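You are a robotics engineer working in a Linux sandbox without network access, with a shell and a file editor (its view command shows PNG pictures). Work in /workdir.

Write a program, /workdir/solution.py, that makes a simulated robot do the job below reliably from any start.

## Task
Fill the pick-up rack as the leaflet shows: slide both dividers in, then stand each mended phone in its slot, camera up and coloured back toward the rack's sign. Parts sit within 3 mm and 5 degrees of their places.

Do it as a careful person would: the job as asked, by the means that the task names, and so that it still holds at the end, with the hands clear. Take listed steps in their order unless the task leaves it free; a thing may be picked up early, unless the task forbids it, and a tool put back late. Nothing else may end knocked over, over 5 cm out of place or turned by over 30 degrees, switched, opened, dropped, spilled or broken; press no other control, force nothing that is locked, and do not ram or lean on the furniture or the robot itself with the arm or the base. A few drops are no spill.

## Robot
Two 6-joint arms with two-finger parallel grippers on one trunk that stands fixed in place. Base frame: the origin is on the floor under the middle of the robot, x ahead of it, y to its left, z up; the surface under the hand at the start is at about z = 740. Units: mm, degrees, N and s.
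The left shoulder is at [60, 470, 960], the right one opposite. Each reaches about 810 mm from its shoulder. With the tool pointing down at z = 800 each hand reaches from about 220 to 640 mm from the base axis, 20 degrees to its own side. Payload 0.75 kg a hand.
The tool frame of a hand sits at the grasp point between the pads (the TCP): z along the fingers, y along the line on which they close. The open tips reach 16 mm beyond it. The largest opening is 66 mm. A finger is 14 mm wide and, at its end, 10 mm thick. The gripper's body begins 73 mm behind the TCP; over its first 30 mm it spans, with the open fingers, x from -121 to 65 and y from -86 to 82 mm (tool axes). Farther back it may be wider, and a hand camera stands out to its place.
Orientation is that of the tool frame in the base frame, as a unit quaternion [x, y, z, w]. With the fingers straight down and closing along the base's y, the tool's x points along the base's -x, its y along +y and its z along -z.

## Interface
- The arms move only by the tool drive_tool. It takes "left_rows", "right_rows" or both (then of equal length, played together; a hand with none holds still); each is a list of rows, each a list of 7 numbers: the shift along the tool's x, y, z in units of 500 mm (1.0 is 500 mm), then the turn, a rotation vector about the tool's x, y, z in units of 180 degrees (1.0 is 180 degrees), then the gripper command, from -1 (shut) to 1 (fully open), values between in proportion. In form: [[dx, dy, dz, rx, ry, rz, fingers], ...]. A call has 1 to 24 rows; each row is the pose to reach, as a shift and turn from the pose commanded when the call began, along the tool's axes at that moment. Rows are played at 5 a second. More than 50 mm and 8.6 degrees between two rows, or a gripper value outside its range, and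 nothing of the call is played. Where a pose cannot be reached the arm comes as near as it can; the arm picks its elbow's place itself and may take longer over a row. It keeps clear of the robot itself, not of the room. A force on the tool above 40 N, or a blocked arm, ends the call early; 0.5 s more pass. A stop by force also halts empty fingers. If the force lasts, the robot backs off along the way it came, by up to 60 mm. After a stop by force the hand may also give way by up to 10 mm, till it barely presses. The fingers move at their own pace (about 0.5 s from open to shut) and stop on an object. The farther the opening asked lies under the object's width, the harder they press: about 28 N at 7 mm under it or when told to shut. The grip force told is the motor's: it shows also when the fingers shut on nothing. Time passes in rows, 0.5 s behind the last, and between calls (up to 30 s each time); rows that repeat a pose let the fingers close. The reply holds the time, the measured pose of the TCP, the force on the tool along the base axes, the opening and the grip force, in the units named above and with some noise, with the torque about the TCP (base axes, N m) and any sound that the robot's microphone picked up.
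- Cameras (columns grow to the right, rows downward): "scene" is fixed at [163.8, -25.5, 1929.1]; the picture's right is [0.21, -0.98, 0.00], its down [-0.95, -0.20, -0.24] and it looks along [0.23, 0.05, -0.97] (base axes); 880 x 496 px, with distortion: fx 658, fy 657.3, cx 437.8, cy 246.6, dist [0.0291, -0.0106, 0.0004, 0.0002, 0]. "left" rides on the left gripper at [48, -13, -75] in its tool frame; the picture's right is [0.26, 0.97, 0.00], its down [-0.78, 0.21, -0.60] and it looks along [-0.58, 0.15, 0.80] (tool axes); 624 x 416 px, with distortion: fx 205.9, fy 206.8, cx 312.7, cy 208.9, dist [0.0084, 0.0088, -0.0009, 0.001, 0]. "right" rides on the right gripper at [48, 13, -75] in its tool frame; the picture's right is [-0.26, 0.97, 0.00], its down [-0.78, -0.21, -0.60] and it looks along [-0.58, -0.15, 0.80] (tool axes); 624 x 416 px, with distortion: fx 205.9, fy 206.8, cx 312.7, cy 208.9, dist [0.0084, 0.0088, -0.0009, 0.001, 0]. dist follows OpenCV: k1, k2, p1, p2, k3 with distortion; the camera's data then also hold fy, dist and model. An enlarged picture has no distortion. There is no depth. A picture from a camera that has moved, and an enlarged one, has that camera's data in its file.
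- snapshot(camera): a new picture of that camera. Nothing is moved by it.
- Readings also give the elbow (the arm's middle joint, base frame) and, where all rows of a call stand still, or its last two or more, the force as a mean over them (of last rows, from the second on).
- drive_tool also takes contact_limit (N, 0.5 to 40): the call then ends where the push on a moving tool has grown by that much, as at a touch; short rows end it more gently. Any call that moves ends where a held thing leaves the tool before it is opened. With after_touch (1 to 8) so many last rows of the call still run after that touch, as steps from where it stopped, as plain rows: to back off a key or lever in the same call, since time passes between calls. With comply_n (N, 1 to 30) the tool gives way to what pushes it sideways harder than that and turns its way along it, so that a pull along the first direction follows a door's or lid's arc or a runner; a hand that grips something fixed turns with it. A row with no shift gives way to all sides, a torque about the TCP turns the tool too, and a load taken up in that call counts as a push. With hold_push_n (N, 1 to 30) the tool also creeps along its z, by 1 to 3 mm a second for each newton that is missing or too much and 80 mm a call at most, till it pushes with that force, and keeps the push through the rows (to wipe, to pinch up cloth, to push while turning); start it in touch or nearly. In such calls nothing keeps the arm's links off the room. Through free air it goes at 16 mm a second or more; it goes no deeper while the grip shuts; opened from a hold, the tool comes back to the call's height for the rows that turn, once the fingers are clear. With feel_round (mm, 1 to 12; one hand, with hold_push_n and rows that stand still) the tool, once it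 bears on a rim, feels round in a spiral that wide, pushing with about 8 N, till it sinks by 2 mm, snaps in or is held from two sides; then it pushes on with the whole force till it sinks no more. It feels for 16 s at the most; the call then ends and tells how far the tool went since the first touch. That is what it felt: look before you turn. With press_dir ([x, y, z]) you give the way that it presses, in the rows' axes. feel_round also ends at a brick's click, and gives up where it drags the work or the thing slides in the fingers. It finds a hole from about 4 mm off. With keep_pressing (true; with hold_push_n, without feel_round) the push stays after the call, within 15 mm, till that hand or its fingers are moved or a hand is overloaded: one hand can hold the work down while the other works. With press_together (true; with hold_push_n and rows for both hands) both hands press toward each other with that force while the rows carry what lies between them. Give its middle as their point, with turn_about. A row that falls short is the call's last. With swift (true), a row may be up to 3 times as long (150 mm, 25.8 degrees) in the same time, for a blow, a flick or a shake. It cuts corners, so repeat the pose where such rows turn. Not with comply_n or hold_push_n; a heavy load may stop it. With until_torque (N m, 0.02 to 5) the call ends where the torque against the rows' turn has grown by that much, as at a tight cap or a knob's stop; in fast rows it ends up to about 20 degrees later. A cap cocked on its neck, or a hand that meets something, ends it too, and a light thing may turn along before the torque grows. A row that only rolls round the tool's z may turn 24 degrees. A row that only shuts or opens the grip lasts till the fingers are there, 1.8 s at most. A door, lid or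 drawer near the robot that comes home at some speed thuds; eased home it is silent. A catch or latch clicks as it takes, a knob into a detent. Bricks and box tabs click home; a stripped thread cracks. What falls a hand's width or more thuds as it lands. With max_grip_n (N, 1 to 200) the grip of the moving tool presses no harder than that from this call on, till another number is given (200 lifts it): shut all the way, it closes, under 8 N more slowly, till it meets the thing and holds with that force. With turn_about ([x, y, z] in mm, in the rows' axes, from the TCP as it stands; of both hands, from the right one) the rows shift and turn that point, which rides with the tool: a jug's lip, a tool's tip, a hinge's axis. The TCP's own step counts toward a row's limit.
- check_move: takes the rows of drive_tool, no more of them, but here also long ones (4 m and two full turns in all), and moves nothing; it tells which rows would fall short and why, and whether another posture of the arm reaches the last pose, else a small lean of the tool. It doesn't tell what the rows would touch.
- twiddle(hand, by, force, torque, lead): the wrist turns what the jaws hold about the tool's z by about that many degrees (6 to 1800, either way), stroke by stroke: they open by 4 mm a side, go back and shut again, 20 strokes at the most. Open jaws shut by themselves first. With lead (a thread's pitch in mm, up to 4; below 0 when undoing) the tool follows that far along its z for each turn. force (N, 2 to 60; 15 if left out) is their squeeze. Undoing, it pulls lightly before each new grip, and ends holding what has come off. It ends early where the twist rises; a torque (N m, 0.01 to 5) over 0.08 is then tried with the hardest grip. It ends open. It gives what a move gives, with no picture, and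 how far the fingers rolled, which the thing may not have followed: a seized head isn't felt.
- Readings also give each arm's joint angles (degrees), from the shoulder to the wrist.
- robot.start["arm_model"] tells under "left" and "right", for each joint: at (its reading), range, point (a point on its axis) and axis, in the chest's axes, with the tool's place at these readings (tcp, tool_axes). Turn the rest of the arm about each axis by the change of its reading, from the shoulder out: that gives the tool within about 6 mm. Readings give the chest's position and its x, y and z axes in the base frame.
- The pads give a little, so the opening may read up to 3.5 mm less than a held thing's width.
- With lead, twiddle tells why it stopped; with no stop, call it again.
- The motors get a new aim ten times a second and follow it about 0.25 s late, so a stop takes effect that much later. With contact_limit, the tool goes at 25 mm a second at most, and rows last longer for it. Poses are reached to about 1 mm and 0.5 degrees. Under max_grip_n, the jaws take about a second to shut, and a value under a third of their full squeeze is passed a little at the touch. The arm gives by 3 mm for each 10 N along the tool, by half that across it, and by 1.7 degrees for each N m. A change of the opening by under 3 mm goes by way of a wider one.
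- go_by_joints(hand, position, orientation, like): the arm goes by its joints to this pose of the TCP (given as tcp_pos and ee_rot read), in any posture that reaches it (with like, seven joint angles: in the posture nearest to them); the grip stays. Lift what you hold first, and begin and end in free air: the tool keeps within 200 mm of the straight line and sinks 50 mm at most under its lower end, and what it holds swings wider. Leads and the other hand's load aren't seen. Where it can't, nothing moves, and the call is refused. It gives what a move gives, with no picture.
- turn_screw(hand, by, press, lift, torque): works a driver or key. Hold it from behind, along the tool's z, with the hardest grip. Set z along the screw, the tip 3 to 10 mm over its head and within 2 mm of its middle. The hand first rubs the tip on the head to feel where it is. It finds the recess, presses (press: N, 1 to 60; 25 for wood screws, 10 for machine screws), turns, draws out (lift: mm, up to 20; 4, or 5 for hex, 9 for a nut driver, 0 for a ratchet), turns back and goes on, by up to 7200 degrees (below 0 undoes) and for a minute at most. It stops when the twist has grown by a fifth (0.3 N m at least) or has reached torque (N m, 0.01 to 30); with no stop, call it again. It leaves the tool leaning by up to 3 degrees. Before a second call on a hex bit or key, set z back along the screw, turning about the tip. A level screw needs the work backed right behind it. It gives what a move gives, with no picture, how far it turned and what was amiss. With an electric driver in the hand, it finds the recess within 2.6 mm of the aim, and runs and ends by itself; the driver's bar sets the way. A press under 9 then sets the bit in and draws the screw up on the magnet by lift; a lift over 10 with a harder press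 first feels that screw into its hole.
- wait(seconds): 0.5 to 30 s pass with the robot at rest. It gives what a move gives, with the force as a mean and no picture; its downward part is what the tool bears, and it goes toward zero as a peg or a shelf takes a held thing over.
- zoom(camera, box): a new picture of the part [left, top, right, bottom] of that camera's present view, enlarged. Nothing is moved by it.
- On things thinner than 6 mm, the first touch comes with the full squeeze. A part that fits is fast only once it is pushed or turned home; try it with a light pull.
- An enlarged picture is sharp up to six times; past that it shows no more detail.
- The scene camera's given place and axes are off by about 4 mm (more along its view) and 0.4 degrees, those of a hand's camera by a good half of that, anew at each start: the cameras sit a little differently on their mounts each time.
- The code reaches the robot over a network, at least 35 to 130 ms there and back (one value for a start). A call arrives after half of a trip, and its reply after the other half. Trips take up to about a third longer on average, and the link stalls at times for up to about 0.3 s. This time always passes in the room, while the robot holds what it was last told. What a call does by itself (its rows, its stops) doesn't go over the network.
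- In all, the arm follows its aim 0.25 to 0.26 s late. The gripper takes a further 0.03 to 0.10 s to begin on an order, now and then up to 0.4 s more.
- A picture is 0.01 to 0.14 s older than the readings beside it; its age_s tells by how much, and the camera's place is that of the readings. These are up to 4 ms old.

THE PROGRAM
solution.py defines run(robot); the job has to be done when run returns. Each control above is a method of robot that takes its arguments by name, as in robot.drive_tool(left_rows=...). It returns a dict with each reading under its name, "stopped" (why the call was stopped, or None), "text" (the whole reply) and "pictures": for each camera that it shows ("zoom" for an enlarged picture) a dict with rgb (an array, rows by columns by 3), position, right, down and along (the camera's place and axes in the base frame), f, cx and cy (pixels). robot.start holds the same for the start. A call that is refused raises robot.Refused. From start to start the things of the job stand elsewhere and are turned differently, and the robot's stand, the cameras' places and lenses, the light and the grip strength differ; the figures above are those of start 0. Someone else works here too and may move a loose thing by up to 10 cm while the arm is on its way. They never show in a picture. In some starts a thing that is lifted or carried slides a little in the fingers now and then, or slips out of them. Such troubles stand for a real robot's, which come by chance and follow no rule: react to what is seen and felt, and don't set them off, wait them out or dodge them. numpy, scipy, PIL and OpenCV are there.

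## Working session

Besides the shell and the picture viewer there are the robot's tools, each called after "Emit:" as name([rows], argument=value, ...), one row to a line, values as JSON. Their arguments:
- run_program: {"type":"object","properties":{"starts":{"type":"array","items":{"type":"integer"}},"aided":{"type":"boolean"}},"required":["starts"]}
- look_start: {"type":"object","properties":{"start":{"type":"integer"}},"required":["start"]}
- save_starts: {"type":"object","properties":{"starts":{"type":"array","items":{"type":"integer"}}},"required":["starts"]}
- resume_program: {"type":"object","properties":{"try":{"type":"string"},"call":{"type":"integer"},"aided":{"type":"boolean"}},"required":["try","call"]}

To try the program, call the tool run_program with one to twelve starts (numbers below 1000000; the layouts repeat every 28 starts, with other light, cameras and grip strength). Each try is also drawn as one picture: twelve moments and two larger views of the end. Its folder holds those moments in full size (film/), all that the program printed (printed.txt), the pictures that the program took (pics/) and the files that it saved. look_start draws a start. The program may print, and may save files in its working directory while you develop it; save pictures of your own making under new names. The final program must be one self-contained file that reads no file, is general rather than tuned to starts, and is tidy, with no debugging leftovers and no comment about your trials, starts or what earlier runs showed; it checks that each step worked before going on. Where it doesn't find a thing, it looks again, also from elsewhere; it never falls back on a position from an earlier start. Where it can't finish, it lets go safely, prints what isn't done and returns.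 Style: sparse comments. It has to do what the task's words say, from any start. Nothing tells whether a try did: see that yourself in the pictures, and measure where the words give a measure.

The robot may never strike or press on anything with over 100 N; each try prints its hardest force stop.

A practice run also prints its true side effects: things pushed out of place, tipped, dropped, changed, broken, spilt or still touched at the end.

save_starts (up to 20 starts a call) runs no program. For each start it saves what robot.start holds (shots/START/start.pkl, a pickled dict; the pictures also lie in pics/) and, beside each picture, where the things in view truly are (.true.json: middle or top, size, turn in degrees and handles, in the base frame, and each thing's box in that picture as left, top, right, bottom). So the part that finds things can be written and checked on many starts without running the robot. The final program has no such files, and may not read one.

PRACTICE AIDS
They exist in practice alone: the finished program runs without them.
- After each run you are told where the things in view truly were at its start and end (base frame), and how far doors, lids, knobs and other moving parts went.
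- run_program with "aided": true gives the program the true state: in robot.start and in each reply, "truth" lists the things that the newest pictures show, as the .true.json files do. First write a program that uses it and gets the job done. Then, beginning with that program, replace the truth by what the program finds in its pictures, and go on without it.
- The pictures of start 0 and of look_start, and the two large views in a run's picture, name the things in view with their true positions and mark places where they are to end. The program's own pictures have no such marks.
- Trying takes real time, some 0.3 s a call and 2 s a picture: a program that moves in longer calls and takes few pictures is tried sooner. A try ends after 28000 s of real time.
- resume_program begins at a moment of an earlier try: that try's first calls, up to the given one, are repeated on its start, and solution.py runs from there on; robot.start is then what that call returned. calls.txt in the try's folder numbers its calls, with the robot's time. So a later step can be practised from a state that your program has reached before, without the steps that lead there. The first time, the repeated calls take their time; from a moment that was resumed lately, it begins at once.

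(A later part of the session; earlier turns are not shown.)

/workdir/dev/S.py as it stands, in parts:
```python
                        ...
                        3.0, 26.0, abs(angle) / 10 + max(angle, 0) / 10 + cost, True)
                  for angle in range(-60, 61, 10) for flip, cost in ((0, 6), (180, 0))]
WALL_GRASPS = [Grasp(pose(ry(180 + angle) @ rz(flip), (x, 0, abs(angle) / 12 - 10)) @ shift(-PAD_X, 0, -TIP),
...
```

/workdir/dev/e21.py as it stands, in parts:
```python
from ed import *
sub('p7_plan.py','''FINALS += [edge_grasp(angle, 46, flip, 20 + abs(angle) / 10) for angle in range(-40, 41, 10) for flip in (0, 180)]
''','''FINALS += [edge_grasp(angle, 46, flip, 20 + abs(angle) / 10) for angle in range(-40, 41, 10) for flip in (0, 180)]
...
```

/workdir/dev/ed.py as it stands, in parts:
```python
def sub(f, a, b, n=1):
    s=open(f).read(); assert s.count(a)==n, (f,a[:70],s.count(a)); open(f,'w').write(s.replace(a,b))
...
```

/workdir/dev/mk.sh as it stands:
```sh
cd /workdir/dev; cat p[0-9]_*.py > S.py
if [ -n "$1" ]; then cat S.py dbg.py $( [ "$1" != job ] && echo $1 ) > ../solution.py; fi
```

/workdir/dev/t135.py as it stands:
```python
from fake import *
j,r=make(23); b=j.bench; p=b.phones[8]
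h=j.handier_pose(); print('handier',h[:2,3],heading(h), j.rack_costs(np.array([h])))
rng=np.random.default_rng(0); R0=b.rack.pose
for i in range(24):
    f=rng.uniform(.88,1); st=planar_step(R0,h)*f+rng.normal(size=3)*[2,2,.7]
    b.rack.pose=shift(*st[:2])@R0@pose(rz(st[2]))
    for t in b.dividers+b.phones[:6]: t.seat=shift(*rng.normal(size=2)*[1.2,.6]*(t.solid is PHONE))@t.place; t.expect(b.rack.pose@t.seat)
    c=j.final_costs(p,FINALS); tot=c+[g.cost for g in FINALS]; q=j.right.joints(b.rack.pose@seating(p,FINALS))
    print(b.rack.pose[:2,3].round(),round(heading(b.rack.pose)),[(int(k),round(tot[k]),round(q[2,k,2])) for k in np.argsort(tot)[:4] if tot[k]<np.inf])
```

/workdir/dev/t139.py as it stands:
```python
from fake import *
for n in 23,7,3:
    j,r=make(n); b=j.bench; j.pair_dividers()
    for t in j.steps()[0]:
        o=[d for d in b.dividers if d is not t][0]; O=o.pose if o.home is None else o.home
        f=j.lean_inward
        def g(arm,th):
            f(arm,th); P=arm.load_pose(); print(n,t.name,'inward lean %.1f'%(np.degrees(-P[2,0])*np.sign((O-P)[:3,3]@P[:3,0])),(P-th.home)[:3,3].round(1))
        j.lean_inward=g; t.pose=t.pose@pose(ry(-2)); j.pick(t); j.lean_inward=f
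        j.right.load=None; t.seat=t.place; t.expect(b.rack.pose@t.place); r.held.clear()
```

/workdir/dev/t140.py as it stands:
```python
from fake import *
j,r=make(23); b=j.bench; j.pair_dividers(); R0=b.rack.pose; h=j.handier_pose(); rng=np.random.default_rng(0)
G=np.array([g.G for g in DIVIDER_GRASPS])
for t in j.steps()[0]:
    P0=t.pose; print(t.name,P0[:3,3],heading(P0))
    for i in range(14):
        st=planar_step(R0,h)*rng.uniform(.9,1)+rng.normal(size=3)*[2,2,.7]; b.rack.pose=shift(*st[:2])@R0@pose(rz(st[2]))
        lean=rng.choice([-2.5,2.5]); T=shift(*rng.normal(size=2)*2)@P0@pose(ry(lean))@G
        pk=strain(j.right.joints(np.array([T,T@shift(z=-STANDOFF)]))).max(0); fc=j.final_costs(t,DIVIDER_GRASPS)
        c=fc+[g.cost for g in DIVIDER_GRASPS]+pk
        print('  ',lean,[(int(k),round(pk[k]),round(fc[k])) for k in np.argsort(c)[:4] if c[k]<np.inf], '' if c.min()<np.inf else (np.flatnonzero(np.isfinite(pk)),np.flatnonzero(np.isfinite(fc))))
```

```bash
cd /workdir/dev; cat > e25.py <<'E'
from ed import *
sub('p7_plan.py','for angle in range(-60, 61, 10) for flip, cost in ((0, 6), (180, 0))]','for angle in [*range(-60, 61, 10), -5, 5] for flip, cost in ((0, 6), (180, 0))]')
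E
python3 e25.py; sh mk.sh; python3 t140.py | head -15 | cut -c1-100; sed -i 's/j.pair_dividers()$/j.pair_dividers(); h=j.handier_pose(); b.rack.pose=b.rack.pose if h is None else h/' t139.py; python3 t139.py; python3 t135.py | head -1
mkdir -p old/v17; cp p[0-9]_*.py old/v17/; cp S.py ../solution.py; awk 'length>120' ../solution.py | wc -l; grep -n -E 'DBG|pickle|open\(|imwrite|truth' ../solution.py; head -22 ../solution.py; grep -n '#' ../solution.py | grep -v -- '-----' | cut -c1-150
```

```text
right divider [384. -60. 744.] -86.0
   -2.5 [(27, 14, 31), (26, 20, 20)] 
   2.5 [(11, 6, 8), (10, 9, 4), (26, 1, 17), (27, 0, 26)] 
   -2.5 [(27, 14, 28), (26, 20, 18), (11, 49, 8)] 
   2.5 [(11, 9, 11), (10, 13, 7), (26, 2, 25), (27, 1, 38)] 
   2.5 [(11, 8, 7), (10, 11, 4), (26, 2, 16), (27, 1, 24)] 
   2.5 [(11, 9, 10), (10, 13, 6), (26, 2, 21), (27, 1, 32)] 
   2.5 [(11, 8, 8), (10, 12, 5), (26, 2, 18), (27, 1, 28)] 
   -2.5 [(26, 15, 29), (11, 37, 14), (27, 11, 45)] 
   2.5 [(11, 8, 9), (10, 11, 5), (26, 2, 19), (27, 1, 29)] 
   -2.5 [(27, 12, 27), (26, 17, 18), (11, 40, 8)] 
   2.5 [(11, 9, 12), (10, 13, 7), (26, 2, 25), (27, 1, 39)] 
   -2.5 [(26, 17, 22), (27, 12, 34), (11, 43, 11)] 
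   -2.5 [(11, 32, 12), (26, 13, 26), (27, 9, 40), (10, 45, 8)] 
   -2.5 [(26, 19, 23), (27, 13, 35), (11, 48, 11)] 
23 right divider inward lean 1.2 [ 0.  -0.2  2. ]
23 left divider inward lean 1.2 [-0.   0.4  2. ]
7 right divider inward lean 1.2 [-0.1 -0.1  2. ]
7 left divider inward lean 1.2 [-0.3  0.2  2. ]
3 left divider inward lean 1.2 [0.  0.1 2. ]
3 right divider inward lean 1.2 [-0.4  0.4  2. ]
handier [ 590.77 -272.35] 83.0 [105.83]
0
from collections import namedtuple
from functools import cached_property, lru_cache
from itertools import combinations, product
from types import SimpleNamespace

import cv2
import numpy as np
from scipy.fft import irfft2, next_fast_len, rfft2
from scipy.linalg import block_diag
from scipy.ndimage import gaussian_filter1d, maximum_filter, maximum_filter1d, minimum_filter
from scipy.sparse.csgraph import dijkstra
from scipy.spatial import ConvexHull
from scipy.spatial.transform import Rotation

# ---------------------------------------------------------------- poses


def rot(vector):
    return cv2.Rodrigues(np.radians(np.asarray(vector, float)))[0]


def rx(angle):
167:# A phone's lenses stand out toward the sign, so its body belongs a little behind the middle of its slot.
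545:    # From afar, a few good edges prove little if most would not show: a table's edge has those too.
570:        # From close by, a light phone may be washed out.
1056:# For the edge of the reach: shallow holds that let the hand lean farther over the taller rows.
1396:            # In its stand a divider's foot is level.
1403:            # From afar a phone's height and tilt hardly show. With bare table all round it, it lies flat.
1449:                # Only the sheet's foot is on the table: the straight front edge of what shows.
1494:            # Only in the overview are the colours steady enough to tell one phone from another.
1717:            # A first short step shows whether a fingertip has come down on top of it.
1724:            # A deeper hold is firmer, but what the phone lies on may be in the way.
1843:        # Led by this much at the shoulder alone, the soft arm presses straight down with a few newtons.
2171:                # It clears the back wall, then rides down it, leaning so that its toe clears the front wall.
2223:            # A phone either stands upright or has tipped over against one wall of its slot.
```

Emit:
run_program(starts=[2842,2843,2845,2846,2847,2849,2850,2852,2862,2872,2876,2907])

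```text
start 2842: the program ran to its end; ended at 1047 s after 766 calls; force stops 0; side effects: none; picture: runs/038_start2842/film.png
truly, at the start (base frame, mm): pick-up rack middle [554.0, -267.0, 788.0], turned -114.0 degrees; rack divider middle [328.0, -95.0, 796.0], turned -56.0 degrees; rack divider middle [350.0, -128.0, 796.0], turned -56.0 degrees; white mended phone middle [367.0, 223.0, 755.0], turned -89.0 degrees; blue mended phone middle [613.0, 231.0, 754.0], turned -73.0 degrees; orange mended phone middle [364.0, 43.0, 755.0], turned -90.0 degrees; green mended phone middle [591.0, 51.0, 755.0], turned -82.0 degrees; pink mended phone middle [333.0, 335.0, 754.0], turned 81.0 degrees; black mended phone middle [547.0, 317.0, 755.0], turned 97.0 degrees; red mended phone middle [366.0, 133.0, 755.0], turned 90.0 degrees; yellow mended phone middle [576.0, 139.0, 755.0], turned -82.0 degrees; purple mended phone middle [606.0, -38.0, 755.0], turned -78.0 degrees; short phone mat middle [366.0, 178.0, 745.0], turned -91.0 degrees; divider stand middle [340.0, -113.0, 752.0], turned -56.0 degrees; long phone mat middle [576.0, 139.0, 745.0], turned -80.0 degrees; boxed cable middle [425.0, 435.0, 748.0], turned -87.0 degrees
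truly, at the end (base frame, mm): pick-up rack middle [554.0, -267.0, 788.0], turned -114.0 degrees; rack divider middle [537.0, -305.0, 800.0], turned -114.0 degrees; rack divider middle [571.0, -229.0, 800.0], turned -114.0 degrees; white mended phone middle [624.0, -206.0, 846.0], turned -114.0 degrees; blue mended phone middle [590.0, -284.0, 846.0], turned -113.0 degrees; orange mended phone middle [556.0, -359.0, 846.0], turned -114.0 degrees; green mended phone middle [587.0, -190.0, 828.0], turned -114.0 degrees; pink mended phone middle [554.0, -267.0, 828.0], turned -114.0 degrees; black mended phone middle [518.0, -343.0, 828.0], turned -114.0 degrees; red mended phone middle [549.0, -176.0, 810.0], turned -113.0 degrees; yellow mended phone middle [516.0, -252.0, 810.0], turned -113.0 degrees; purple mended phone middle [485.0, -327.0, 810.0], turned -114.0 degrees; mailer right front ear middle [317.0, 705.0, 741.0], turned to -0.0 degrees (shut 90.0, open 0.0); mailer right outer wall middle [405.0, 694.0, 741.0], turned to -0.0 degrees (shut 90.0, open 0.0); mailer front wall middle [316.0, 825.0, 741.0], turned to 0.0 degrees (shut 90.0, open 0.0); mailer right wall top middle [405.0, 658.0, 741.0], turned to 0.0 degrees (shut 90.0, open 0.0)
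truly, parts that move: mailer right front ear turns from 90 (shut) to 0 (open) degrees: -0 at the start, -0 to -0 on the way, -0 at the end; mailer right outer wall turns from 90 (shut) to 0 (open) degrees: -0 at the start, -0 to -0 on the way, -0 at the end; mailer front wall turns from 90 (shut) to 0 (open) degrees: 0 at the start, 0 to 0 on the way, 0 at the end; mailer right wall top turns from 90 (shut) to 0 (open) degrees: 0 at the start, 0 to 0 on the way, 0 at the end; mailer right inner wall turns from 90 (shut) to 0 (open) degrees: 0 at the start, 0 to 0 on the way, 0 at the end
Trying again: the yellow phone has left the left hand.
Trying again: the rack is not where it was.
The rack is filled.

start 2843: the program ran to its end; ended at 1007 s after 684 calls; force stops 1, the hardest at 40 N; side effects: none; picture: runs/038_start2843/film.png
truly, at the start (base frame, mm): pick-up rack middle [580.0, -327.0, 788.0], turned -82.0 degrees; rack divider middle [396.0, -93.0, 796.0], turned -83.0 degrees; rack divider middle [400.0, -132.0, 796.0], turned -83.0 degrees; white mended phone middle [369.0, 163.0, 755.0], turned -86.0 degrees; blue mended phone middle [535.0, 164.0, 755.0], turned 88.0 degrees; orange mended phone middle [353.0, -313.0, 744.0], turned 8.0 degrees; green mended phone middle [538.0, -16.0, 755.0], turned -91.0 degrees; pink mended phone middle [378.0, 283.0, 753.0], turned 71.0 degrees; black mended phone middle [534.0, 254.0, 755.0], turned 88.0 degrees; red mended phone middle [332.0, 8.0, 754.0], turned 59.0 degrees; yellow mended phone middle [537.0, 74.0, 755.0], turned -91.0 degrees; purple mended phone middle [615.0, -104.0, 752.0], turned -98.0 degrees; short phone mat middle [370.0, 118.0, 745.0], turned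 -88.0 degrees; divider stand middle [398.0, -114.0, 752.0], turned -83.0 degrees; long phone mat middle [537.0, 74.0, 745.0], turned -89.0 degrees; charger middle [328.0, 384.0, 750.0], turned -94.0 degrees
truly, at the end (base frame, mm): pick-up rack middle [567.0, -325.0, 788.0], turned -93.0 degrees; rack divider middle [565.0, -367.0, 800.0], turned -93.0 degrees; rack divider middle [570.0, -284.0, 800.0], turned -93.0 degrees; white mended phone middle [611.0, -244.0, 846.0], turned -93.0 degrees; blue mended phone middle [608.0, -329.0, 846.0], turned -93.0 degrees; orange mended phone middle [601.0, -411.0, 846.0], turned -93.0 degrees; green mended phone middle [571.0, -243.0, 828.0], turned -93.0 degrees; pink mended phone middle [568.0, -326.0, 828.0], turned -93.0 degrees; black mended phone middle [562.0, -408.0, 828.0], turned -93.0 degrees; red mended phone middle [531.0, -240.0, 810.0], turned -93.0 degrees; yellow mended phone middle [528.0, -323.0, 810.0], turned -93.0 degrees; purple mended phone middle [524.0, -406.0, 810.0], turned -93.0 degrees; mailer right front ear middle [317.0, 655.0, 741.0], turned to -0.0 degrees (shut 90.0, open 0.0); mailer front wall middle [316.0, 775.0, 741.0], turned to 0.0 degrees (shut 90.0, open 0.0); mailer right outer wall middle [405.0, 644.0, 741.0], turned to -0.0 degrees (shut 90.0, open 0.0); mailer middle [405.0, 775.0, 741.0], turned -90.0 degrees
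truly, parts that move: mailer right front ear turns from 90 (shut) to 0 (open) degrees: -0 at the start, -0 to -0 on the way, -0 at the end; mailer front wall turns from 90 (shut) to 0 (open) degrees: 0 at the start, 0 to 0 on the way, 0 at the end; mailer right outer wall turns from 90 (shut) to 0 (open) degrees: -0 at the start, -0 to -0 on the way, -0 at the end
The rack is filled.

start 2845: the program ran to its end; ended at 909 s after 617 calls; force stops 0; side effects: none; picture: runs/038_start2845/film.png
truly, at the start (base frame, mm): pick-up rack middle [575.0, -188.0, 788.0], turned 131.0 degrees; rack divider middle [353.0, -36.0, 796.0], turned -118.0 degrees; rack divider middle [334.0, -71.0, 796.0], turned -118.0 degrees; white mended phone middle [385.0, 268.0, 755.0], turned -97.0 degrees; blue mended phone middle [566.0, 280.0, 755.0], turned 89.0 degrees; orange mended phone middle [358.0, 90.0, 755.0], turned -98.0 degrees; green mended phone middle [572.0, 100.0, 755.0], turned -90.0 degrees; pink mended phone middle [388.0, 373.0, 755.0], turned -113.0 degrees; black mended phone middle [626.0, 401.0, 751.0], turned -103.0 degrees; red mended phone middle [371.0, 179.0, 755.0], turned 82.0 degrees; yellow mended phone middle [569.0, 190.0, 755.0], turned -90.0 degrees; purple mended phone middle [574.0, 10.0, 755.0], turned -86.0 degrees; divider stand middle [342.0, -55.0, 752.0], turned -118.0 degrees; short phone mat middle [378.0, 224.0, 745.0], turned -99.0 degrees; long phone mat middle [569.0, 190.0, 745.0], turned -88.0 degrees
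truly, at the end (base frame, mm): pick-up rack middle [539.0, -213.0, 788.0], turned 155.0 degrees; rack divider middle [502.0, -194.0, 800.0], turned 155.0 degrees; rack divider middle [577.0, -230.0, 800.0], turned 155.0 degrees; white mended phone middle [597.0, -283.0, 846.0], turned 155.0 degrees; blue mended phone middle [523.0, -249.0, 846.0], turned 154.0 degrees; orange mended phone middle [448.0, -212.0, 846.0], turned 155.0 degrees; green mended phone middle [614.0, -249.0, 828.0], turned 155.0 degrees; pink mended phone middle [538.0, -212.0, 828.0], turned 155.0 degrees; black mended phone middle [463.0, -177.0, 828.0], turned 155.0 degrees; red mended phone middle [631.0, -212.0, 810.0], turned 154.0 degrees; yellow mended phone middle [557.0, -176.0, 810.0], turned 154.0 degrees; purple mended phone middle [481.0, -140.0, 810.0], turned 154.0 degrees; mailer right front ear middle [317.0, 755.0, 741.0], turned to -0.0 degrees (shut 90.0, open 0.0); mailer right wall top middle [405.0, 708.0, 741.0], turned to 0.0 degrees (shut 90.0, open 0.0); mailer right inner wall middle [405.0, 673.0, 741.0], turned to 0.0 degrees (shut 90.0, open 0.0); mailer right outer wall middle [405.0, 744.0, 741.0], turned to -0.0 degrees (shut 90.0, open 0.0)
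truly, parts that move: mailer right front ear turns from 90 (shut) to 0 (open) degrees: -0 at the start, -0 to -0 on the way, -0 at the end; mailer right wall top turns from 90 (shut) to 0 (open) degrees: 0 at the start, 0 to 0 on the way, 0 at the end; mailer right inner wall turns from 90 (shut) to 0 (open) degrees: 0 at the start, 0 to 0 on the way, 0 at the end; mailer right outer wall turns from 90 (shut) to 0 (open) degrees: -0 at the start, -0 to -0 on the way, -0 at the end
The rack is filled.

start 2846: the program ran to its end; ended at 878 s after 626 calls; force stops 0; side effects: none; picture: runs/038_start2846/film.png
truly, at the start (base frame, mm): pick-up rack middle [542.0, -222.0, 788.0], turned 150.0 degrees; rack divider middle [342.0, 33.0, 796.0], turned -87.0 degrees; rack divider middle [344.0, -6.0, 796.0], turned -87.0 degrees; white mended phone middle [400.0, 303.0, 755.0], turned -101.0 degrees; blue mended phone middle [585.0, 293.0, 755.0], turned 92.0 degrees; orange mended phone middle [359.0, 127.0, 755.0], turned -102.0 degrees; green mended phone middle [600.0, 114.0, 755.0], turned -87.0 degrees; pink mended phone middle [421.0, 390.0, 755.0], turned -101.0 degrees; black mended phone middle [578.0, 383.0, 755.0], turned 92.0 degrees; red mended phone middle [398.0, 200.0, 755.0], turned 79.0 degrees; yellow mended phone middle [593.0, 204.0, 755.0], turned -87.0 degrees; purple mended phone middle [607.0, 24.0, 755.0], turned -83.0 degrees; short phone mat middle [390.0, 259.0, 745.0], turned -103.0 degrees; divider stand middle [343.0, 12.0, 752.0], turned -87.0 degrees; long phone mat middle [593.0, 204.0, 745.0], turned -85.0 degrees; boxed cable middle [425.0, 485.0, 748.0], turned -87.0 degrees
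truly, at the end (base frame, mm): pick-up rack middle [504.0, -242.0, 788.0], turned 150.0 degrees; rack divider middle [469.0, -221.0, 800.0], turned 150.0 degrees; rack divider middle [541.0, -263.0, 800.0], turned 150.0 degrees; white mended phone middle [557.0, -318.0, 846.0], turned 150.0 degrees; blue mended phone middle [484.0, -277.0, 846.0], turned 149.0 degrees; orange mended phone middle [412.0, -234.0, 846.0], turned 150.0 degrees; green mended phone middle [575.0, -282.0, 828.0], turned 150.0 degrees; pink mended phone middle [505.0, -243.0, 828.0], turned 150.0 degrees; black mended phone middle [433.0, -199.0, 828.0], turned 150.0 degrees; red mended phone middle [596.0, -249.0, 810.0], turned 150.0 degrees; yellow mended phone middle [525.0, -207.0, 810.0], turned 150.0 degrees; purple mended phone middle [451.0, -166.0, 810.0], turned 150.0 degrees; mailer right front ear middle [317.0, 755.0, 741.0], turned to -0.0 degrees (shut 90.0, open 0.0); mailer right wall top middle [405.0, 708.0, 741.0], turned to 0.0 degrees (shut 90.0, open 0.0); mailer right inner wall middle [405.0, 673.0, 741.0], turned to 0.0 degrees (shut 90.0, open 0.0); mailer right outer wall middle [405.0, 744.0, 741.0], turned to -0.0 degrees (shut 90.0, open 0.0)
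truly, parts that move: mailer right front ear turns from 90 (shut) to 0 (open) degrees: -0 at the start, -0 to -0 on the way, -0 at the end; mailer right wall top turns from 90 (shut) to 0 (open) degrees: 0 at the start, 0 to 0 on the way, 0 at the end; mailer right inner wall turns from 90 (shut) to 0 (open) degrees: 0 at the start, 0 to 0 on the way, 0 at the end; mailer right outer wall turns from 90 (shut) to 0 (open) degrees: -0 at the start, -0 to -0 on the way, -0 at the end
The rack is filled.

start 2847: the program ran to its end; ended at 1214 s after 811 calls; force stops 1, the hardest at 40 N; side effects: none; picture: runs/038_start2847/film.png
truly, at the start (base frame, mm): pick-up rack middle [445.0, -370.0, 788.0], turned 163.0 degrees; rack divider middle [435.0, -139.0, 796.0], turned -123.0 degrees; rack divider middle [414.0, -172.0, 796.0], turned -123.0 degrees; white mended phone middle [424.0, 156.0, 755.0], turned -92.0 degrees; blue mended phone middle [610.0, 107.0, 755.0], turned 86.0 degrees; orange mended phone middle [413.0, -23.0, 755.0], turned -93.0 degrees; green mended phone middle [607.0, -73.0, 755.0], turned -93.0 degrees; pink mended phone middle [430.0, 246.0, 755.0], turned -92.0 degrees; black mended phone middle [590.0, 254.0, 746.0], turned 87.0 degrees; red mended phone middle [419.0, 66.0, 755.0], turned 87.0 degrees; yellow mended phone middle [609.0, 17.0, 755.0], turned -93.0 degrees; purple mended phone middle [573.0, -158.0, 755.0], turned -92.0 degrees; short phone mat middle [421.0, 111.0, 745.0], turned -94.0 degrees; divider stand middle [424.0, -157.0, 752.0], turned -123.0 degrees; long phone mat middle [609.0, 17.0, 745.0], turned -91.0 degrees; charger middle [328.0, 334.0, 750.0], turned -94.0 degrees
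truly, at the end (base frame, mm): pick-up rack middle [446.0, -371.0, 788.0], turned 163.0 degrees; rack divider middle [406.0, -358.0, 800.0], turned 162.0 degrees; rack divider middle [486.0, -383.0, 800.0], turned 163.0 degrees; white mended phone middle [513.0, -436.0, 846.0], turned 163.0 degrees; blue mended phone middle [434.0, -407.0, 846.0], turned 163.0 degrees; orange mended phone middle [352.0, -384.0, 846.0], turned 162.0 degrees; green mended phone middle [524.0, -397.0, 828.0], turned 163.0 degrees; pink mended phone middle [444.0, -372.0, 828.0], turned 162.0 degrees; black mended phone middle [365.0, -346.0, 828.0], turned 163.0 degrees; red mended phone middle [536.0, -359.0, 810.0], turned 163.0 degrees; yellow mended phone middle [457.0, -331.0, 810.0], turned 163.0 degrees; purple mended phone middle [377.0, -309.0, 810.0], turned 163.0 degrees; mailer right front ear middle [317.0, 605.0, 741.0], turned to -0.0 degrees (shut 90.0, open 0.0); mailer middle [405.0, 725.0, 741.0], turned -90.0 degrees; mailer right outer wall middle [405.0, 594.0, 741.0], turned to -0.0 degrees (shut 90.0, open 0.0); mailer right wall top middle [405.0, 558.0, 741.0], turned to 0.0 degrees (shut 90.0, open 0.0)
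truly, parts that move: mailer right front ear turns from 90 (shut) to 0 (open) degrees: -0 at the start, -0 to -0 on the way, -0 at the end; mailer right outer wall turns from 90 (shut) to 0 (open) degrees: -0 at the start, -0 to -0 on the way, -0 at the end; mailer right wall top turns from 90 (shut) to 0 (open) degrees: 0 at the start, 0 to 0 on the way, 0 at the end; mailer right inner wall turns from 90 (shut) to 0 (open) degrees: 0 at the start, 0 to 0 on the way, 0 at the end; mailer front wall turns from 90 (shut) to 0 (open) degrees: 0 at the start, 0 to 0 on the way, 0 at the end; mailer left front ear turns from 90 (shut) to 0 (open) degrees: -0 at the start, -0 to -0 on the way, -0 at the end; mailer right back ear turns from 90 (shut) to 0 (open) degrees: 0 at the start, 0 to 0 on the way, 0 at the end
Trying again: the left hand has met something.
The rack is filled.

start 2849: the program ran to its end; ended at 1131 s after 786 calls; force stops 0; side effects: none; picture: runs/038_start2849/film.png
truly, at the start (base frame, mm): pick-up rack middle [524.0, -339.0, 788.0], turned 7.0 degrees; rack divider middle [319.0, -117.0, 796.0], turned -77.0 degrees; rack divider middle [328.0, -156.0, 796.0], turned -77.0 degrees; white mended phone middle [347.0, 116.0, 752.0], turned 88.0 degrees; blue mended phone middle [595.0, 185.0, 755.0], turned 76.0 degrees; orange mended phone middle [373.0, -23.0, 755.0], turned -89.0 degrees; green mended phone middle [562.0, 8.0, 755.0], turned -103.0 degrees; pink mended phone middle [323.0, 275.0, 754.0], turned 49.0 degrees; black mended phone middle [633.0, 304.0, 751.0], turned -99.0 degrees; red mended phone middle [476.0, -200.0, 744.0], turned 104.0 degrees; yellow mended phone middle [578.0, 97.0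, 755.0], turned -103.0 degrees; purple mended phone middle [545.0, -80.0, 755.0], turned -99.0 degrees; short phone mat middle [373.0, 112.0, 745.0], turned -90.0 degrees; divider stand middle [324.0, -138.0, 752.0], turned -77.0 degrees; long phone mat middle [578.0, 97.0, 745.0], turned -101.0 degrees; charger middle [328.0, 384.0, 750.0], turned -94.0 degrees
truly, at the end (base frame, mm): pick-up rack middle [525.0, -338.0, 788.0], turned 7.0 degrees; rack divider middle [483.0, -344.0, 800.0], turned 7.0 degrees; rack divider middle [567.0, -333.0, 800.0], turned 7.0 degrees; white mended phone middle [438.0, -308.0, 846.0], turned 7.0 degrees; blue mended phone middle [520.0, -300.0, 846.0], turned 7.0 degrees; orange mended phone middle [603.0, -287.0, 846.0], turned 7.0 degrees; green mended phone middle [442.0, -349.0, 828.0], turned 8.0 degrees; pink mended phone middle [524.0, -338.0, 828.0], turned 7.0 degrees; black mended phone middle [606.0, -329.0, 828.0], turned 7.0 degrees; red mended phone middle [446.0, -389.0, 810.0], turned 7.0 degrees; yellow mended phone middle [528.0, -378.0, 810.0], turned 7.0 degrees; purple mended phone middle [613.0, -367.0, 810.0], turned 7.0 degrees; mailer right front ear middle [317.0, 655.0, 741.0], turned to -0.0 degrees (shut 90.0, open 0.0); mailer front wall middle [316.0, 775.0, 741.0], turned to 0.0 degrees (shut 90.0, open 0.0); mailer right outer wall middle [405.0, 644.0, 741.0], turned to -0.0 degrees (shut 90.0, open 0.0); mailer middle [405.0, 775.0, 741.0], turned -90.0 degrees
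truly, parts that move: mailer right front ear turns from 90 (shut) to 0 (open) degrees: -0 at the start, -0 to -0 on the way, -0 at the end; mailer front wall turns from 90 (shut) to 0 (open) degrees: 0 at the start, 0 to 0 on the way, 0 at the end; mailer right outer wall turns from 90 (shut) to 0 (open) degrees: -0 at the start, -0 to -0 on the way, -0 at the end; mailer right inner wall turns from 90 (shut) to 0 (open) degrees: 0 at the start, 0 to 0 on the way, 0 at the end; mailer right wall top turns from 90 (shut) to 0 (open) degrees: 0 at the start, 0 to 0 on the way, 0 at the end
Trying again: the blue phone has left the left hand.
Trying again: the fingers do not get round the white phone.
Trying again: the red phone is not where it was.
The rack is filled.

start 2850: the program ran to its end; ended at 1219 s after 879 calls; force stops 0; side effects: none; picture: runs/038_start2850/film.png
truly, at the start (base frame, mm): pick-up rack middle [385.0, -226.0, 788.0], turned 102.0 degrees; rack divider middle [319.0, 7.0, 796.0], turned -94.0 degrees; rack divider middle [316.0, -33.0, 796.0], turned -94.0 degrees; white mended phone middle [370.0, 265.0, 755.0], turned -88.0 degrees; blue mended phone middle [575.0, 258.0, 755.0], turned 76.0 degrees; orange mended phone middle [374.0, 71.0, 755.0], turned -88.0 degrees; green mended phone middle [556.0, -247.0, 744.0], turned -172.0 degrees; pink mended phone middle [339.0, 385.0, 753.0], turned 42.0 degrees; black mended phone middle [592.0, 346.0, 755.0], turned 76.0 degrees; red mended phone middle [370.0, 175.0, 755.0], turned 91.0 degrees; yellow mended phone middle [577.0, 127.0, 755.0], turned -82.0 degrees; purple mended phone middle [523.0, -7.0, 755.0], turned -99.0 degrees; divider stand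 middle [317.0, -15.0, 752.0], turned -94.0 degrees; short phone mat middle [370.0, 220.0, 745.0], turned -90.0 degrees; long phone mat middle [558.0, 170.0, 745.0], turned -101.0 degrees
truly, at the end (base frame, mm): pick-up rack middle [440.0, -246.0, 788.0], turned 103.0 degrees; rack divider middle [450.0, -287.0, 800.0], turned 103.0 degrees; rack divider middle [431.0, -205.0, 800.0], turned 103.0 degrees; white mended phone middle [421.0, -337.0, 846.0], turned 103.0 degrees; blue mended phone middle [401.0, -256.0, 846.0], turned 103.0 degrees; orange mended phone middle [380.0, -174.0, 846.0], turned 103.0 degrees; green mended phone middle [459.0, -328.0, 828.0], turned 103.0 degrees; pink mended phone middle [441.0, -246.0, 828.0], turned 103.0 degrees; black mended phone middle [422.0, -165.0, 828.0], turned 103.0 degrees; red mended phone middle [499.0, -318.0, 810.0], turned 103.0 degrees; yellow mended phone middle [479.0, -237.0, 810.0], turned 103.0 degrees; purple mended phone middle [460.0, -157.0, 810.0], turned 103.0 degrees; mailer right wall top middle [405.0, 708.0, 741.0], turned to 0.0 degrees (shut 90.0, open 0.0); mailer right inner wall middle [405.0, 673.0, 741.0], turned to 0.0 degrees (shut 90.0, open 0.0); mailer right outer wall middle [405.0, 744.0, 741.0], turned to -0.0 degrees (shut 90.0, open 0.0); wrapped phone middle [370.0, 575.0, 748.0], turned -88.0 degrees
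truly, parts that move: mailer right wall top turns from 90 (shut) to 0 (open) degrees: 0 at the start, 0 to 0 on the way, 0 at the end; mailer right inner wall turns from 90 (shut) to 0 (open) degrees: 0 at the start, 0 to 0 on the way, 0 at the end; mailer right outer wall turns from 90 (shut) to 0 (open) degrees: -0 at the start, -0 to -0 on the way, -0 at the end; mailer right front ear turns from 90 (shut) to 0 (open) degrees: -0 at the start, -0 to -0 on the way, -0 at the end
Trying again: the rack is not where it was.
Trying again: the rack is not where it was.
Trying again: the rack is not where it was.
Trying again: the rack is not where it was.
Trying again: the rack is not where it was.
Leaving it for now: the rack is not where it was.
Trying again: the fingers do not get round the green phone.
Trying again: no way to lay the green phone down.
Trying again: no way to lay the green phone down.
Trying again: no way to lay the green phone down.
Trying again: no way to lay the green phone down.
The rack is filled.

start 2852: the program ran to its end; ended at 1729 s after 1992 calls; force stops 0; side effects: none; picture: runs/038_start2852/film.png
truly, at the start (base frame, mm): pick-up rack middle [480.0, -302.0, 788.0], turned -92.0 degrees; rack divider middle [324.0, -91.0, 796.0], turned -101.0 degrees; rack divider middle [316.0, -130.0, 796.0], turned -101.0 degrees; white mended phone middle [341.0, 165.0, 755.0], turned -90.0 degrees; blue mended phone middle [540.0, 165.0, 755.0], turned 86.0 degrees; orange mended phone middle [336.0, -15.0, 755.0], turned -91.0 degrees; green mended phone middle [627.0, -126.0, 750.0], turned 25.0 degrees; pink mended phone middle [343.0, 255.0, 755.0], turned -90.0 degrees; black mended phone middle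 [542.0, 255.0, 755.0], turned 86.0 degrees; red mended phone middle [339.0, 75.0, 755.0], turned 89.0 degrees; yellow mended phone middle [594.0, 86.0, 754.0], turned 92.0 degrees; purple mended phone middle [351.0, -311.0, 744.0], turned 165.0 degrees; short phone mat middle [340.0, 120.0, 745.0], turned -92.0 degrees; divider stand middle [320.0, -112.0, 752.0], turned -101.0 degrees; long phone mat middle [539.0, 75.0, 745.0], turned -91.0 degrees; charger middle [328.0, 384.0, 750.0], turned -94.0 degrees
truly, at the end (base frame, mm): pick-up rack middle [515.0, -299.0, 788.0], turned -67.0 degrees; rack divider middle [351.0, -35.0, 764.0], turned 72.0 degrees; rack divider middle [499.0, -261.0, 800.0], turned -66.0 degrees; white mended phone middle [341.0, 165.0, 755.0], turned -90.0 degrees; blue mended phone middle [540.0, 165.0, 755.0], turned 86.0 degrees; orange mended phone middle [336.0, -15.0, 755.0], turned -91.0 degrees; green mended phone middle [620.0, -108.0, 750.0], turned 25.0 degrees; pink mended phone middle [343.0, 255.0, 755.0], turned -90.0 degrees; black mended phone middle [542.0, 255.0, 755.0], turned 86.0 degrees; red mended phone middle [339.0, 75.0, 755.0], turned 89.0 degrees; yellow mended phone middle [594.0, 86.0, 754.0], turned 92.0 degrees; purple mended phone middle [351.0, -311.0, 744.0], turned 165.0 degrees; mailer right front ear middle [317.0, 655.0, 741.0], turned to -0.0 degrees (shut 90.0, open 0.0); mailer front wall middle [316.0, 775.0, 741.0], turned to 0.0 degrees (shut 90.0, open 0.0); mailer right outer wall middle [405.0, 644.0, 741.0], turned to -0.0 degrees (shut 90.0, open 0.0); mailer middle [405.0, 775.0, 741.0], turned -90.0 degrees
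truly, parts that move: mailer right front ear turns from 90 (shut) to 0 (open) degrees: -0 at the start, -0 to -0 on the way, -0 at the end; mailer front wall turns from 90 (shut) to 0 (open) degrees: 0 at the start, 0 to 0 on the way, 0 at the end; mailer right outer wall turns from 90 (shut) to 0 (open) degrees: -0 at the start, -0 to -0 on the way, -0 at the end; mailer right inner wall turns from 90 (shut) to 0 (open) degrees: 0 at the start, 0 to 0 on the way, 0 at the end; mailer right back ear turns from 90 (shut) to 0 (open) degrees: 0 at the start, 0 to 0 on the way, 0 at the end; mailer right wall top turns from 90 (shut) to 0 (open) degrees: 0 at the start, 0 to 0 on the way, 0 at the end
Trying again: the right divider does not go in.
Trying again: the right divider does not stand in its slot.
Trying again: the right divider is not to be seen.
Trying again: the right divider is not where it was.
Trying again: the right divider is not where it was.
Leaving it for now: the right divider is not to be seen.
Trying again: the fingers do not get round the left divider.
Trying again: the right divider is not to be seen.
Trying again: the right divider is not to be seen.
Trying again: the right divider is not where it was.
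Trying again: the right divider is not to be seen.
Trying again: the right divider is not to be seen.
Leaving it for now: the right divider is not where it was.
Trying again: the right divider is not to be seen.
Trying again: the right divider is not where it was.
Trying again: the right divider is not to be seen.
Trying again: the right divider is not to be seen.
Trying again: the right divider is not to be seen.
Leaving it for now: the right divider is not where it was.
Giving up: the dividers are not in.
Not in place: right divider, white phone, blue phone, orange phone, green phone, pink phone, black phone, red phone, yellow phone, purple phone.

start 2862: the program ran to its end; ended at 1052 s after 732 calls; force stops 0; side effects: none; picture: runs/038_start2862/film.png
truly, at the start (base frame, mm): pick-up rack middle [593.0, -415.0, 788.0], turned -92.0 degrees; rack divider middle [380.0, -166.0, 796.0], turned -86.0 degrees; rack divider middle [384.0, -206.0, 796.0], turned -86.0 degrees; white mended phone middle [364.0, 85.0, 755.0], turned -83.0 degrees; blue mended phone middle [578.0, 52.0, 755.0], turned -95.0 degrees; orange mended phone middle [379.0, -95.0, 755.0], turned -84.0 degrees; green mended phone middle [551.0, -135.0, 755.0], turned -104.0 degrees; pink mended phone middle [356.0, 174.0, 755.0], turned -83.0 degrees; black mended phone middle [640.0, 148.0, 754.0], turned 105.0 degrees; red mended phone middle [317.0, -12.0, 754.0], turned -85.0 degrees; yellow mended phone middle [570.0, -47.0, 755.0], turned -104.0 degrees; purple mended phone middle [373.0, -462.0, 744.0], turned 100.0 degrees; short phone mat middle [368.0, 40.0, 745.0], turned -85.0 degrees; divider stand middle [382.0, -188.0, 752.0], turned -86.0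 degrees; long phone mat middle [570.0, -47.0, 745.0], turned -102.0 degrees; charger middle [328.0, 284.0, 750.0], turned -94.0 degrees
truly, at the end (base frame, mm): pick-up rack middle [583.0, -412.0, 788.0], turned -102.0 degrees; rack divider middle [574.0, -453.0, 800.0], turned -102.0 degrees; rack divider middle [592.0, -371.0, 800.0], turned -102.0 degrees; white mended phone middle [642.0, -340.0, 846.0], turned -102.0 degrees; blue mended phone middle [623.0, -422.0, 846.0], turned -102.0 degrees; orange mended phone middle [604.0, -503.0, 846.0], turned -102.0 degrees; green mended phone middle [602.0, -331.0, 828.0], turned -103.0 degrees; pink mended phone middle [582.0, -412.0, 828.0], turned -102.0 degrees; black mended phone middle [566.0, -495.0, 828.0], turned -102.0 degrees; red mended phone middle [563.0, -321.0, 810.0], turned -102.0 degrees; yellow mended phone middle [543.0, -403.0, 810.0], turned -102.0 degrees; purple mended phone middle [526.0, -487.0, 810.0], turned -102.0 degrees; mailer front wall middle [316.0, 675.0, 741.0], turned to 0.0 degrees (shut 90.0, open 0.0); mailer left front ear middle [317.0, 795.0, 741.0], turned to -0.0 degrees (shut 90.0, open 0.0); mailer middle [405.0, 675.0, 741.0], turned -90.0 degrees; mailer right front ear middle [317.0, 555.0, 741.0], turned to -0.0 degrees (shut 90.0, open 0.0)
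truly, parts that move: mailer front wall turns from 90 (shut) to 0 (open) degrees: 0 at the start, 0 to 0 on the way, 0 at the end; mailer left front ear turns from 90 (shut) to 0 (open) degrees: -0 at the start, -0 to -0 on the way, -0 at the end; mailer right front ear turns from 90 (shut) to 0 (open) degrees: -0 at the start, -0 to -0 on the way, -0 at the end; mailer right inner wall turns from 90 (shut) to 0 (open) degrees: 0 at the start, 0 to 0 on the way, 0 at the end; mailer right wall top turns from 90 (shut) to 0 (open) degrees: 0 at the start, 0 to 0 on the way, 0 at the end; mailer right lid wing turns from 90 (shut) to 0 (open) degrees: 0 at the start, 0 to 0 on the way, 0 at the end; mailer right back ear turns from 90 (shut) to 0 (open) degrees: 0 at the start, 0 to 0 on the way, 0 at the end
The rack is filled.

start 2872: the program ran to its end; ended at 1003 s after 697 calls; force stops 0; side effects: none; picture: runs/038_start2872/film.png
truly, at the start (base frame, mm): pick-up rack middle [398.0, -357.0, 788.0], turned -60.0 degrees; rack divider middle [336.0, -126.0, 796.0], turned -106.0 degrees; rack divider middle [326.0, -165.0, 796.0], turned -106.0 degrees; white mended phone middle [396.0, 146.0, 755.0], turned -86.0 degrees; blue mended phone middle [586.0, 122.0, 755.0], turned 85.0 degrees; orange mended phone middle [403.0, -34.0, 755.0], turned -87.0 degrees; green mended phone middle [579.0, -57.0, 755.0], turned -94.0 degrees; pink mended phone middle [392.0, 235.0, 755.0], turned -86.0 degrees; black mended phone middle [609.0, 218.0, 755.0], turned 85.0 degrees; red mended phone middle [399.0, 56.0, 755.0], turned 93.0 degrees; yellow mended phone middle [582.0, 32.0, 755.0], turned -94.0 degrees; purple mended phone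 middle [641.0, -177.0, 751.0], turned -2.0 degrees; short phone mat middle [397.0, 101.0, 745.0], turned -88.0 degrees; divider stand middle [331.0, -147.0, 752.0], turned -106.0 degrees; charger middle [328.0, 334.0, 750.0], turned -94.0 degrees; long phone mat middle [582.0, 32.0, 745.0], turned -92.0 degrees
truly, at the end (base frame, mm): pick-up rack middle [400.0, -356.0, 788.0], turned -61.0 degrees; rack divider middle [380.0, -319.0, 800.0], turned -61.0 degrees; rack divider middle [421.0, -392.0, 800.0], turned -61.0 degrees; white mended phone middle [393.0, -264.0, 846.0], turned -61.0 degrees; blue mended phone middle [434.0, -337.0, 846.0], turned -61.0 degrees; orange mended phone middle [474.0, -409.0, 846.0], turned -61.0 degrees; green mended phone middle [359.0, -282.0, 828.0], turned -60.0 degrees; pink mended phone middle [399.0, -357.0, 828.0], turned -61.0 degrees; black mended phone middle [442.0, -429.0, 828.0], turned -61.0 degrees; red mended phone middle [325.0, -302.0, 810.0], turned -61.0 degrees; yellow mended phone middle [364.0, -376.0, 810.0], turned -60.0 degrees; purple mended phone middle [405.0, -449.0, 810.0], turned -61.0 degrees; mailer right front ear middle [317.0, 605.0, 741.0], turned to -0.0 degrees (shut 90.0, open 0.0); mailer middle [405.0, 725.0, 741.0], turned -90.0 degrees; mailer right outer wall middle [405.0, 594.0, 741.0], turned to -0.0 degrees (shut 90.0, open 0.0); mailer right wall top middle [405.0, 558.0, 741.0], turned to 0.0 degrees (shut 90.0, open 0.0)
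truly, parts that move: mailer right front ear turns from 90 (shut) to 0 (open) degrees: -0 at the start, -0 to -0 on the way, -0 at the end; mailer right outer wall turns from 90 (shut) to 0 (open) degrees: -0 at the start, -0 to -0 on the way, -0 at the end; mailer right wall top turns from 90 (shut) to 0 (open) degrees: 0 at the start, 0 to 0 on the way, 0 at the end; mailer front wall turns from 90 (shut) to 0 (open) degrees: 0 at the start, 0 to 0 on the way, 0 at the end; mailer left front ear turns from 90 (shut) to 0 (open) degrees: -0 at the start, -0 to -0 on the way, -0 at the end; mailer right inner wall turns from 90 (shut) to 0 (open) degrees: 0 at the start, 0 to 0 on the way, 0 at the end
Trying again: the right divider does not go home.
The rack is filled.

start 2876: the program ran to its end; ended at 990 s after 712 calls; force stops 0; side effects: none; picture: runs/038_start2876/film.png
truly, at the start (base frame, mm): pick-up rack middle [450.0, -246.0, 788.0], turned -170.0 degrees; rack divider middle [372.0, -91.0, 796.0], turned -93.0 degrees; rack divider middle [370.0, -131.0, 796.0], turned -93.0 degrees; white mended phone middle [421.0, 252.0, 755.0], turned -87.0 degrees; blue mended phone middle [582.0, 265.0, 755.0], turned 87.0 degrees; orange mended phone middle [423.0, 72.0, 755.0], turned -88.0 degrees; green mended phone middle [545.0, 63.0, 755.0], turned 10.0 degrees; pink mended phone middle [365.0, 357.0, 754.0], turned -77.0 degrees; black mended phone middle [618.0, 398.0, 751.0], turned 109.0 degrees; red mended phone middle [422.0, 162.0, 755.0], turned 92.0 degrees; yellow mended phone middle [582.0, 175.0, 755.0], turned -92.0 degrees; purple mended phone middle [667.0, -160.0, 744.0], turned -135.0 degrees; divider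 stand middle [371.0, -113.0, 752.0], turned -93.0 degrees; short phone mat middle [422.0, 207.0, 745.0], turned -89.0 degrees
truly, at the end (base frame, mm): pick-up rack middle [438.0, -268.0, 788.0], turned 172.0 degrees; rack divider middle [396.0, -262.0, 800.0], turned 172.0 degrees; rack divider middle [479.0, -273.0, 800.0], turned 172.0 degrees; white mended phone middle [514.0, -320.0, 846.0], turned 172.0 degrees; blue mended phone middle [430.0, -308.0, 846.0], turned 172.0 degrees; orange mended phone middle [350.0, -295.0, 846.0], turned 172.0 degrees; green mended phone middle [519.0, -279.0, 828.0], turned 172.0 degrees; pink mended phone middle [437.0, -268.0, 828.0], turned 172.0 degrees; black mended phone middle [354.0, -258.0, 828.0], turned 172.0 degrees; red mended phone middle [525.0, -242.0, 810.0], turned 172.0 degrees; yellow mended phone middle [444.0, -229.0, 810.0], turned 172.0 degrees; purple mended phone middle [359.0, -217.0, 810.0], turned 172.0 degrees; mailer right front ear middle [367.0, 755.0, 741.0], turned to -0.0 degrees (shut 90.0, open 0.0); mailer right wall top middle [455.0, 708.0, 741.0], turned to 0.0 degrees (shut 90.0, open 0.0); mailer right inner wall middle [455.0, 673.0, 741.0], turned to 0.0 degrees (shut 90.0, open 0.0); mailer right outer wall middle [455.0, 744.0, 741.0], turned to -0.0 degrees (shut 90.0, open 0.0)
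truly, parts that move: mailer right front ear turns from 90 (shut) to 0 (open) degrees: -0 at the start, -0 to -0 on the way, -0 at the end; mailer right wall top turns from 90 (shut) to 0 (open) degrees: 0 at the start, 0 to 0 on the way, 0 at the end; mailer right inner wall turns from 90 (shut) to 0 (open) degrees: 0 at the start, 0 to 0 on the way, 0 at the end; mailer right outer wall turns from 90 (shut) to 0 (open) degrees: -0 at the start, -0 to -0 on the way, -0 at the end
Trying again: the red phone has left the left hand.
The rack is filled.

start 2907: the program ran to its end; ended at 1108 s after 749 calls; force stops 4, the hardest at 40 N; side effects: none; picture: runs/038_start2907/film.png
truly, at the start (base frame, mm): pick-up rack middle [632.0, -257.0, 788.0], turned 108.0 degrees; rack divider middle [381.0, -20.0, 796.0], turned -86.0 degrees; rack divider middle [384.0, -60.0, 796.0], turned -86.0 degrees; white mended phone middle [363.0, 224.0, 755.0], turned -87.0 degrees; blue mended phone middle [604.0, 230.0, 755.0], turned 80.0 degrees; orange mended phone middle [410.0, -185.0, 744.0], turned -157.0 degrees; green mended phone middle [582.0, 52.0, 755.0], turned -99.0 degrees; pink mended phone middle [365.0, 349.0, 752.0], turned -78.0 degrees; black mended phone middle [616.0, 320.0, 755.0], turned 80.0 degrees; red mended phone middle [406.0, 137.0, 755.0], turned 89.0 degrees; yellow mended phone middle [593.0, 141.0, 755.0], turned -99.0 degrees; purple mended phone middle [571.0, -37.0, 755.0], turned -95.0 degrees; mailer right front ear middle [367.0, 705.0, 741.0], turned to -0.0 degrees (shut 90.0, open 0.0); divider stand middle [383.0, -41.0, 752.0], turned -86.0 degrees; mailer right outer wall middle [455.0,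 694.0, 741.0], turned to -0.0 degrees (shut 90.0, open 0.0); mailer front wall middle [366.0, 825.0, 741.0], turned to 0.0 degrees (shut 90.0, open 0.0)
truly, at the end (base frame, mm): pick-up rack middle [593.0, -270.0, 788.0], turned 85.0 degrees; rack divider middle [590.0, -311.0, 800.0], turned 85.0 degrees; rack divider middle [597.0, -227.0, 800.0], turned 85.0 degrees; white mended phone middle [548.0, -350.0, 846.0], turned 85.0 degrees; blue mended phone middle [552.0, -265.0, 846.0], turned 86.0 degrees; orange mended phone middle [559.0, -180.0, 846.0], turned 85.0 degrees; green mended phone middle [587.0, -354.0, 828.0], turned 85.0 degrees; pink mended phone middle [592.0, -270.0, 828.0], turned 85.0 degrees; black mended phone middle [599.0, -185.0, 828.0], turned 86.0 degrees; red mended phone middle [626.0, -356.0, 810.0], turned 84.0 degrees; yellow mended phone middle [633.0, -272.0, 810.0], turned 85.0 degrees; purple mended phone middle [639.0, -192.0, 810.0], turned 85.0 degrees; mailer right front ear middle [367.0, 705.0, 741.0], turned to -0.0 degrees (shut 90.0, open 0.0); mailer front wall middle [366.0, 825.0, 741.0], turned to 0.0 degrees (shut 90.0, open 0.0); mailer right outer wall middle [455.0, 694.0, 741.0], turned to -0.0 degrees (shut 90.0, open 0.0); mailer right wall top middle [455.0, 658.0, 741.0], turned to 0.0 degrees (shut 90.0, open 0.0)
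truly, parts that move: mailer right front ear turns from 90 (shut) to 0 (open) degrees: -0 at the start, -0 to -0 on the way, -0 at the end; mailer right outer wall turns from 90 (shut) to 0 (open) degrees: -0 at the start, -0 to -0 on the way, -0 at the end; mailer front wall turns from 90 (shut) to 0 (open) degrees: 0 at the start, 0 to 0 on the way, 0 at the end; mailer right wall top turns from 90 (shut) to 0 (open) degrees: 0 at the start, 0 to 0 on the way, 0 at the end
Trying again: the purple phone has left the right hand.
The rack is filled.
```

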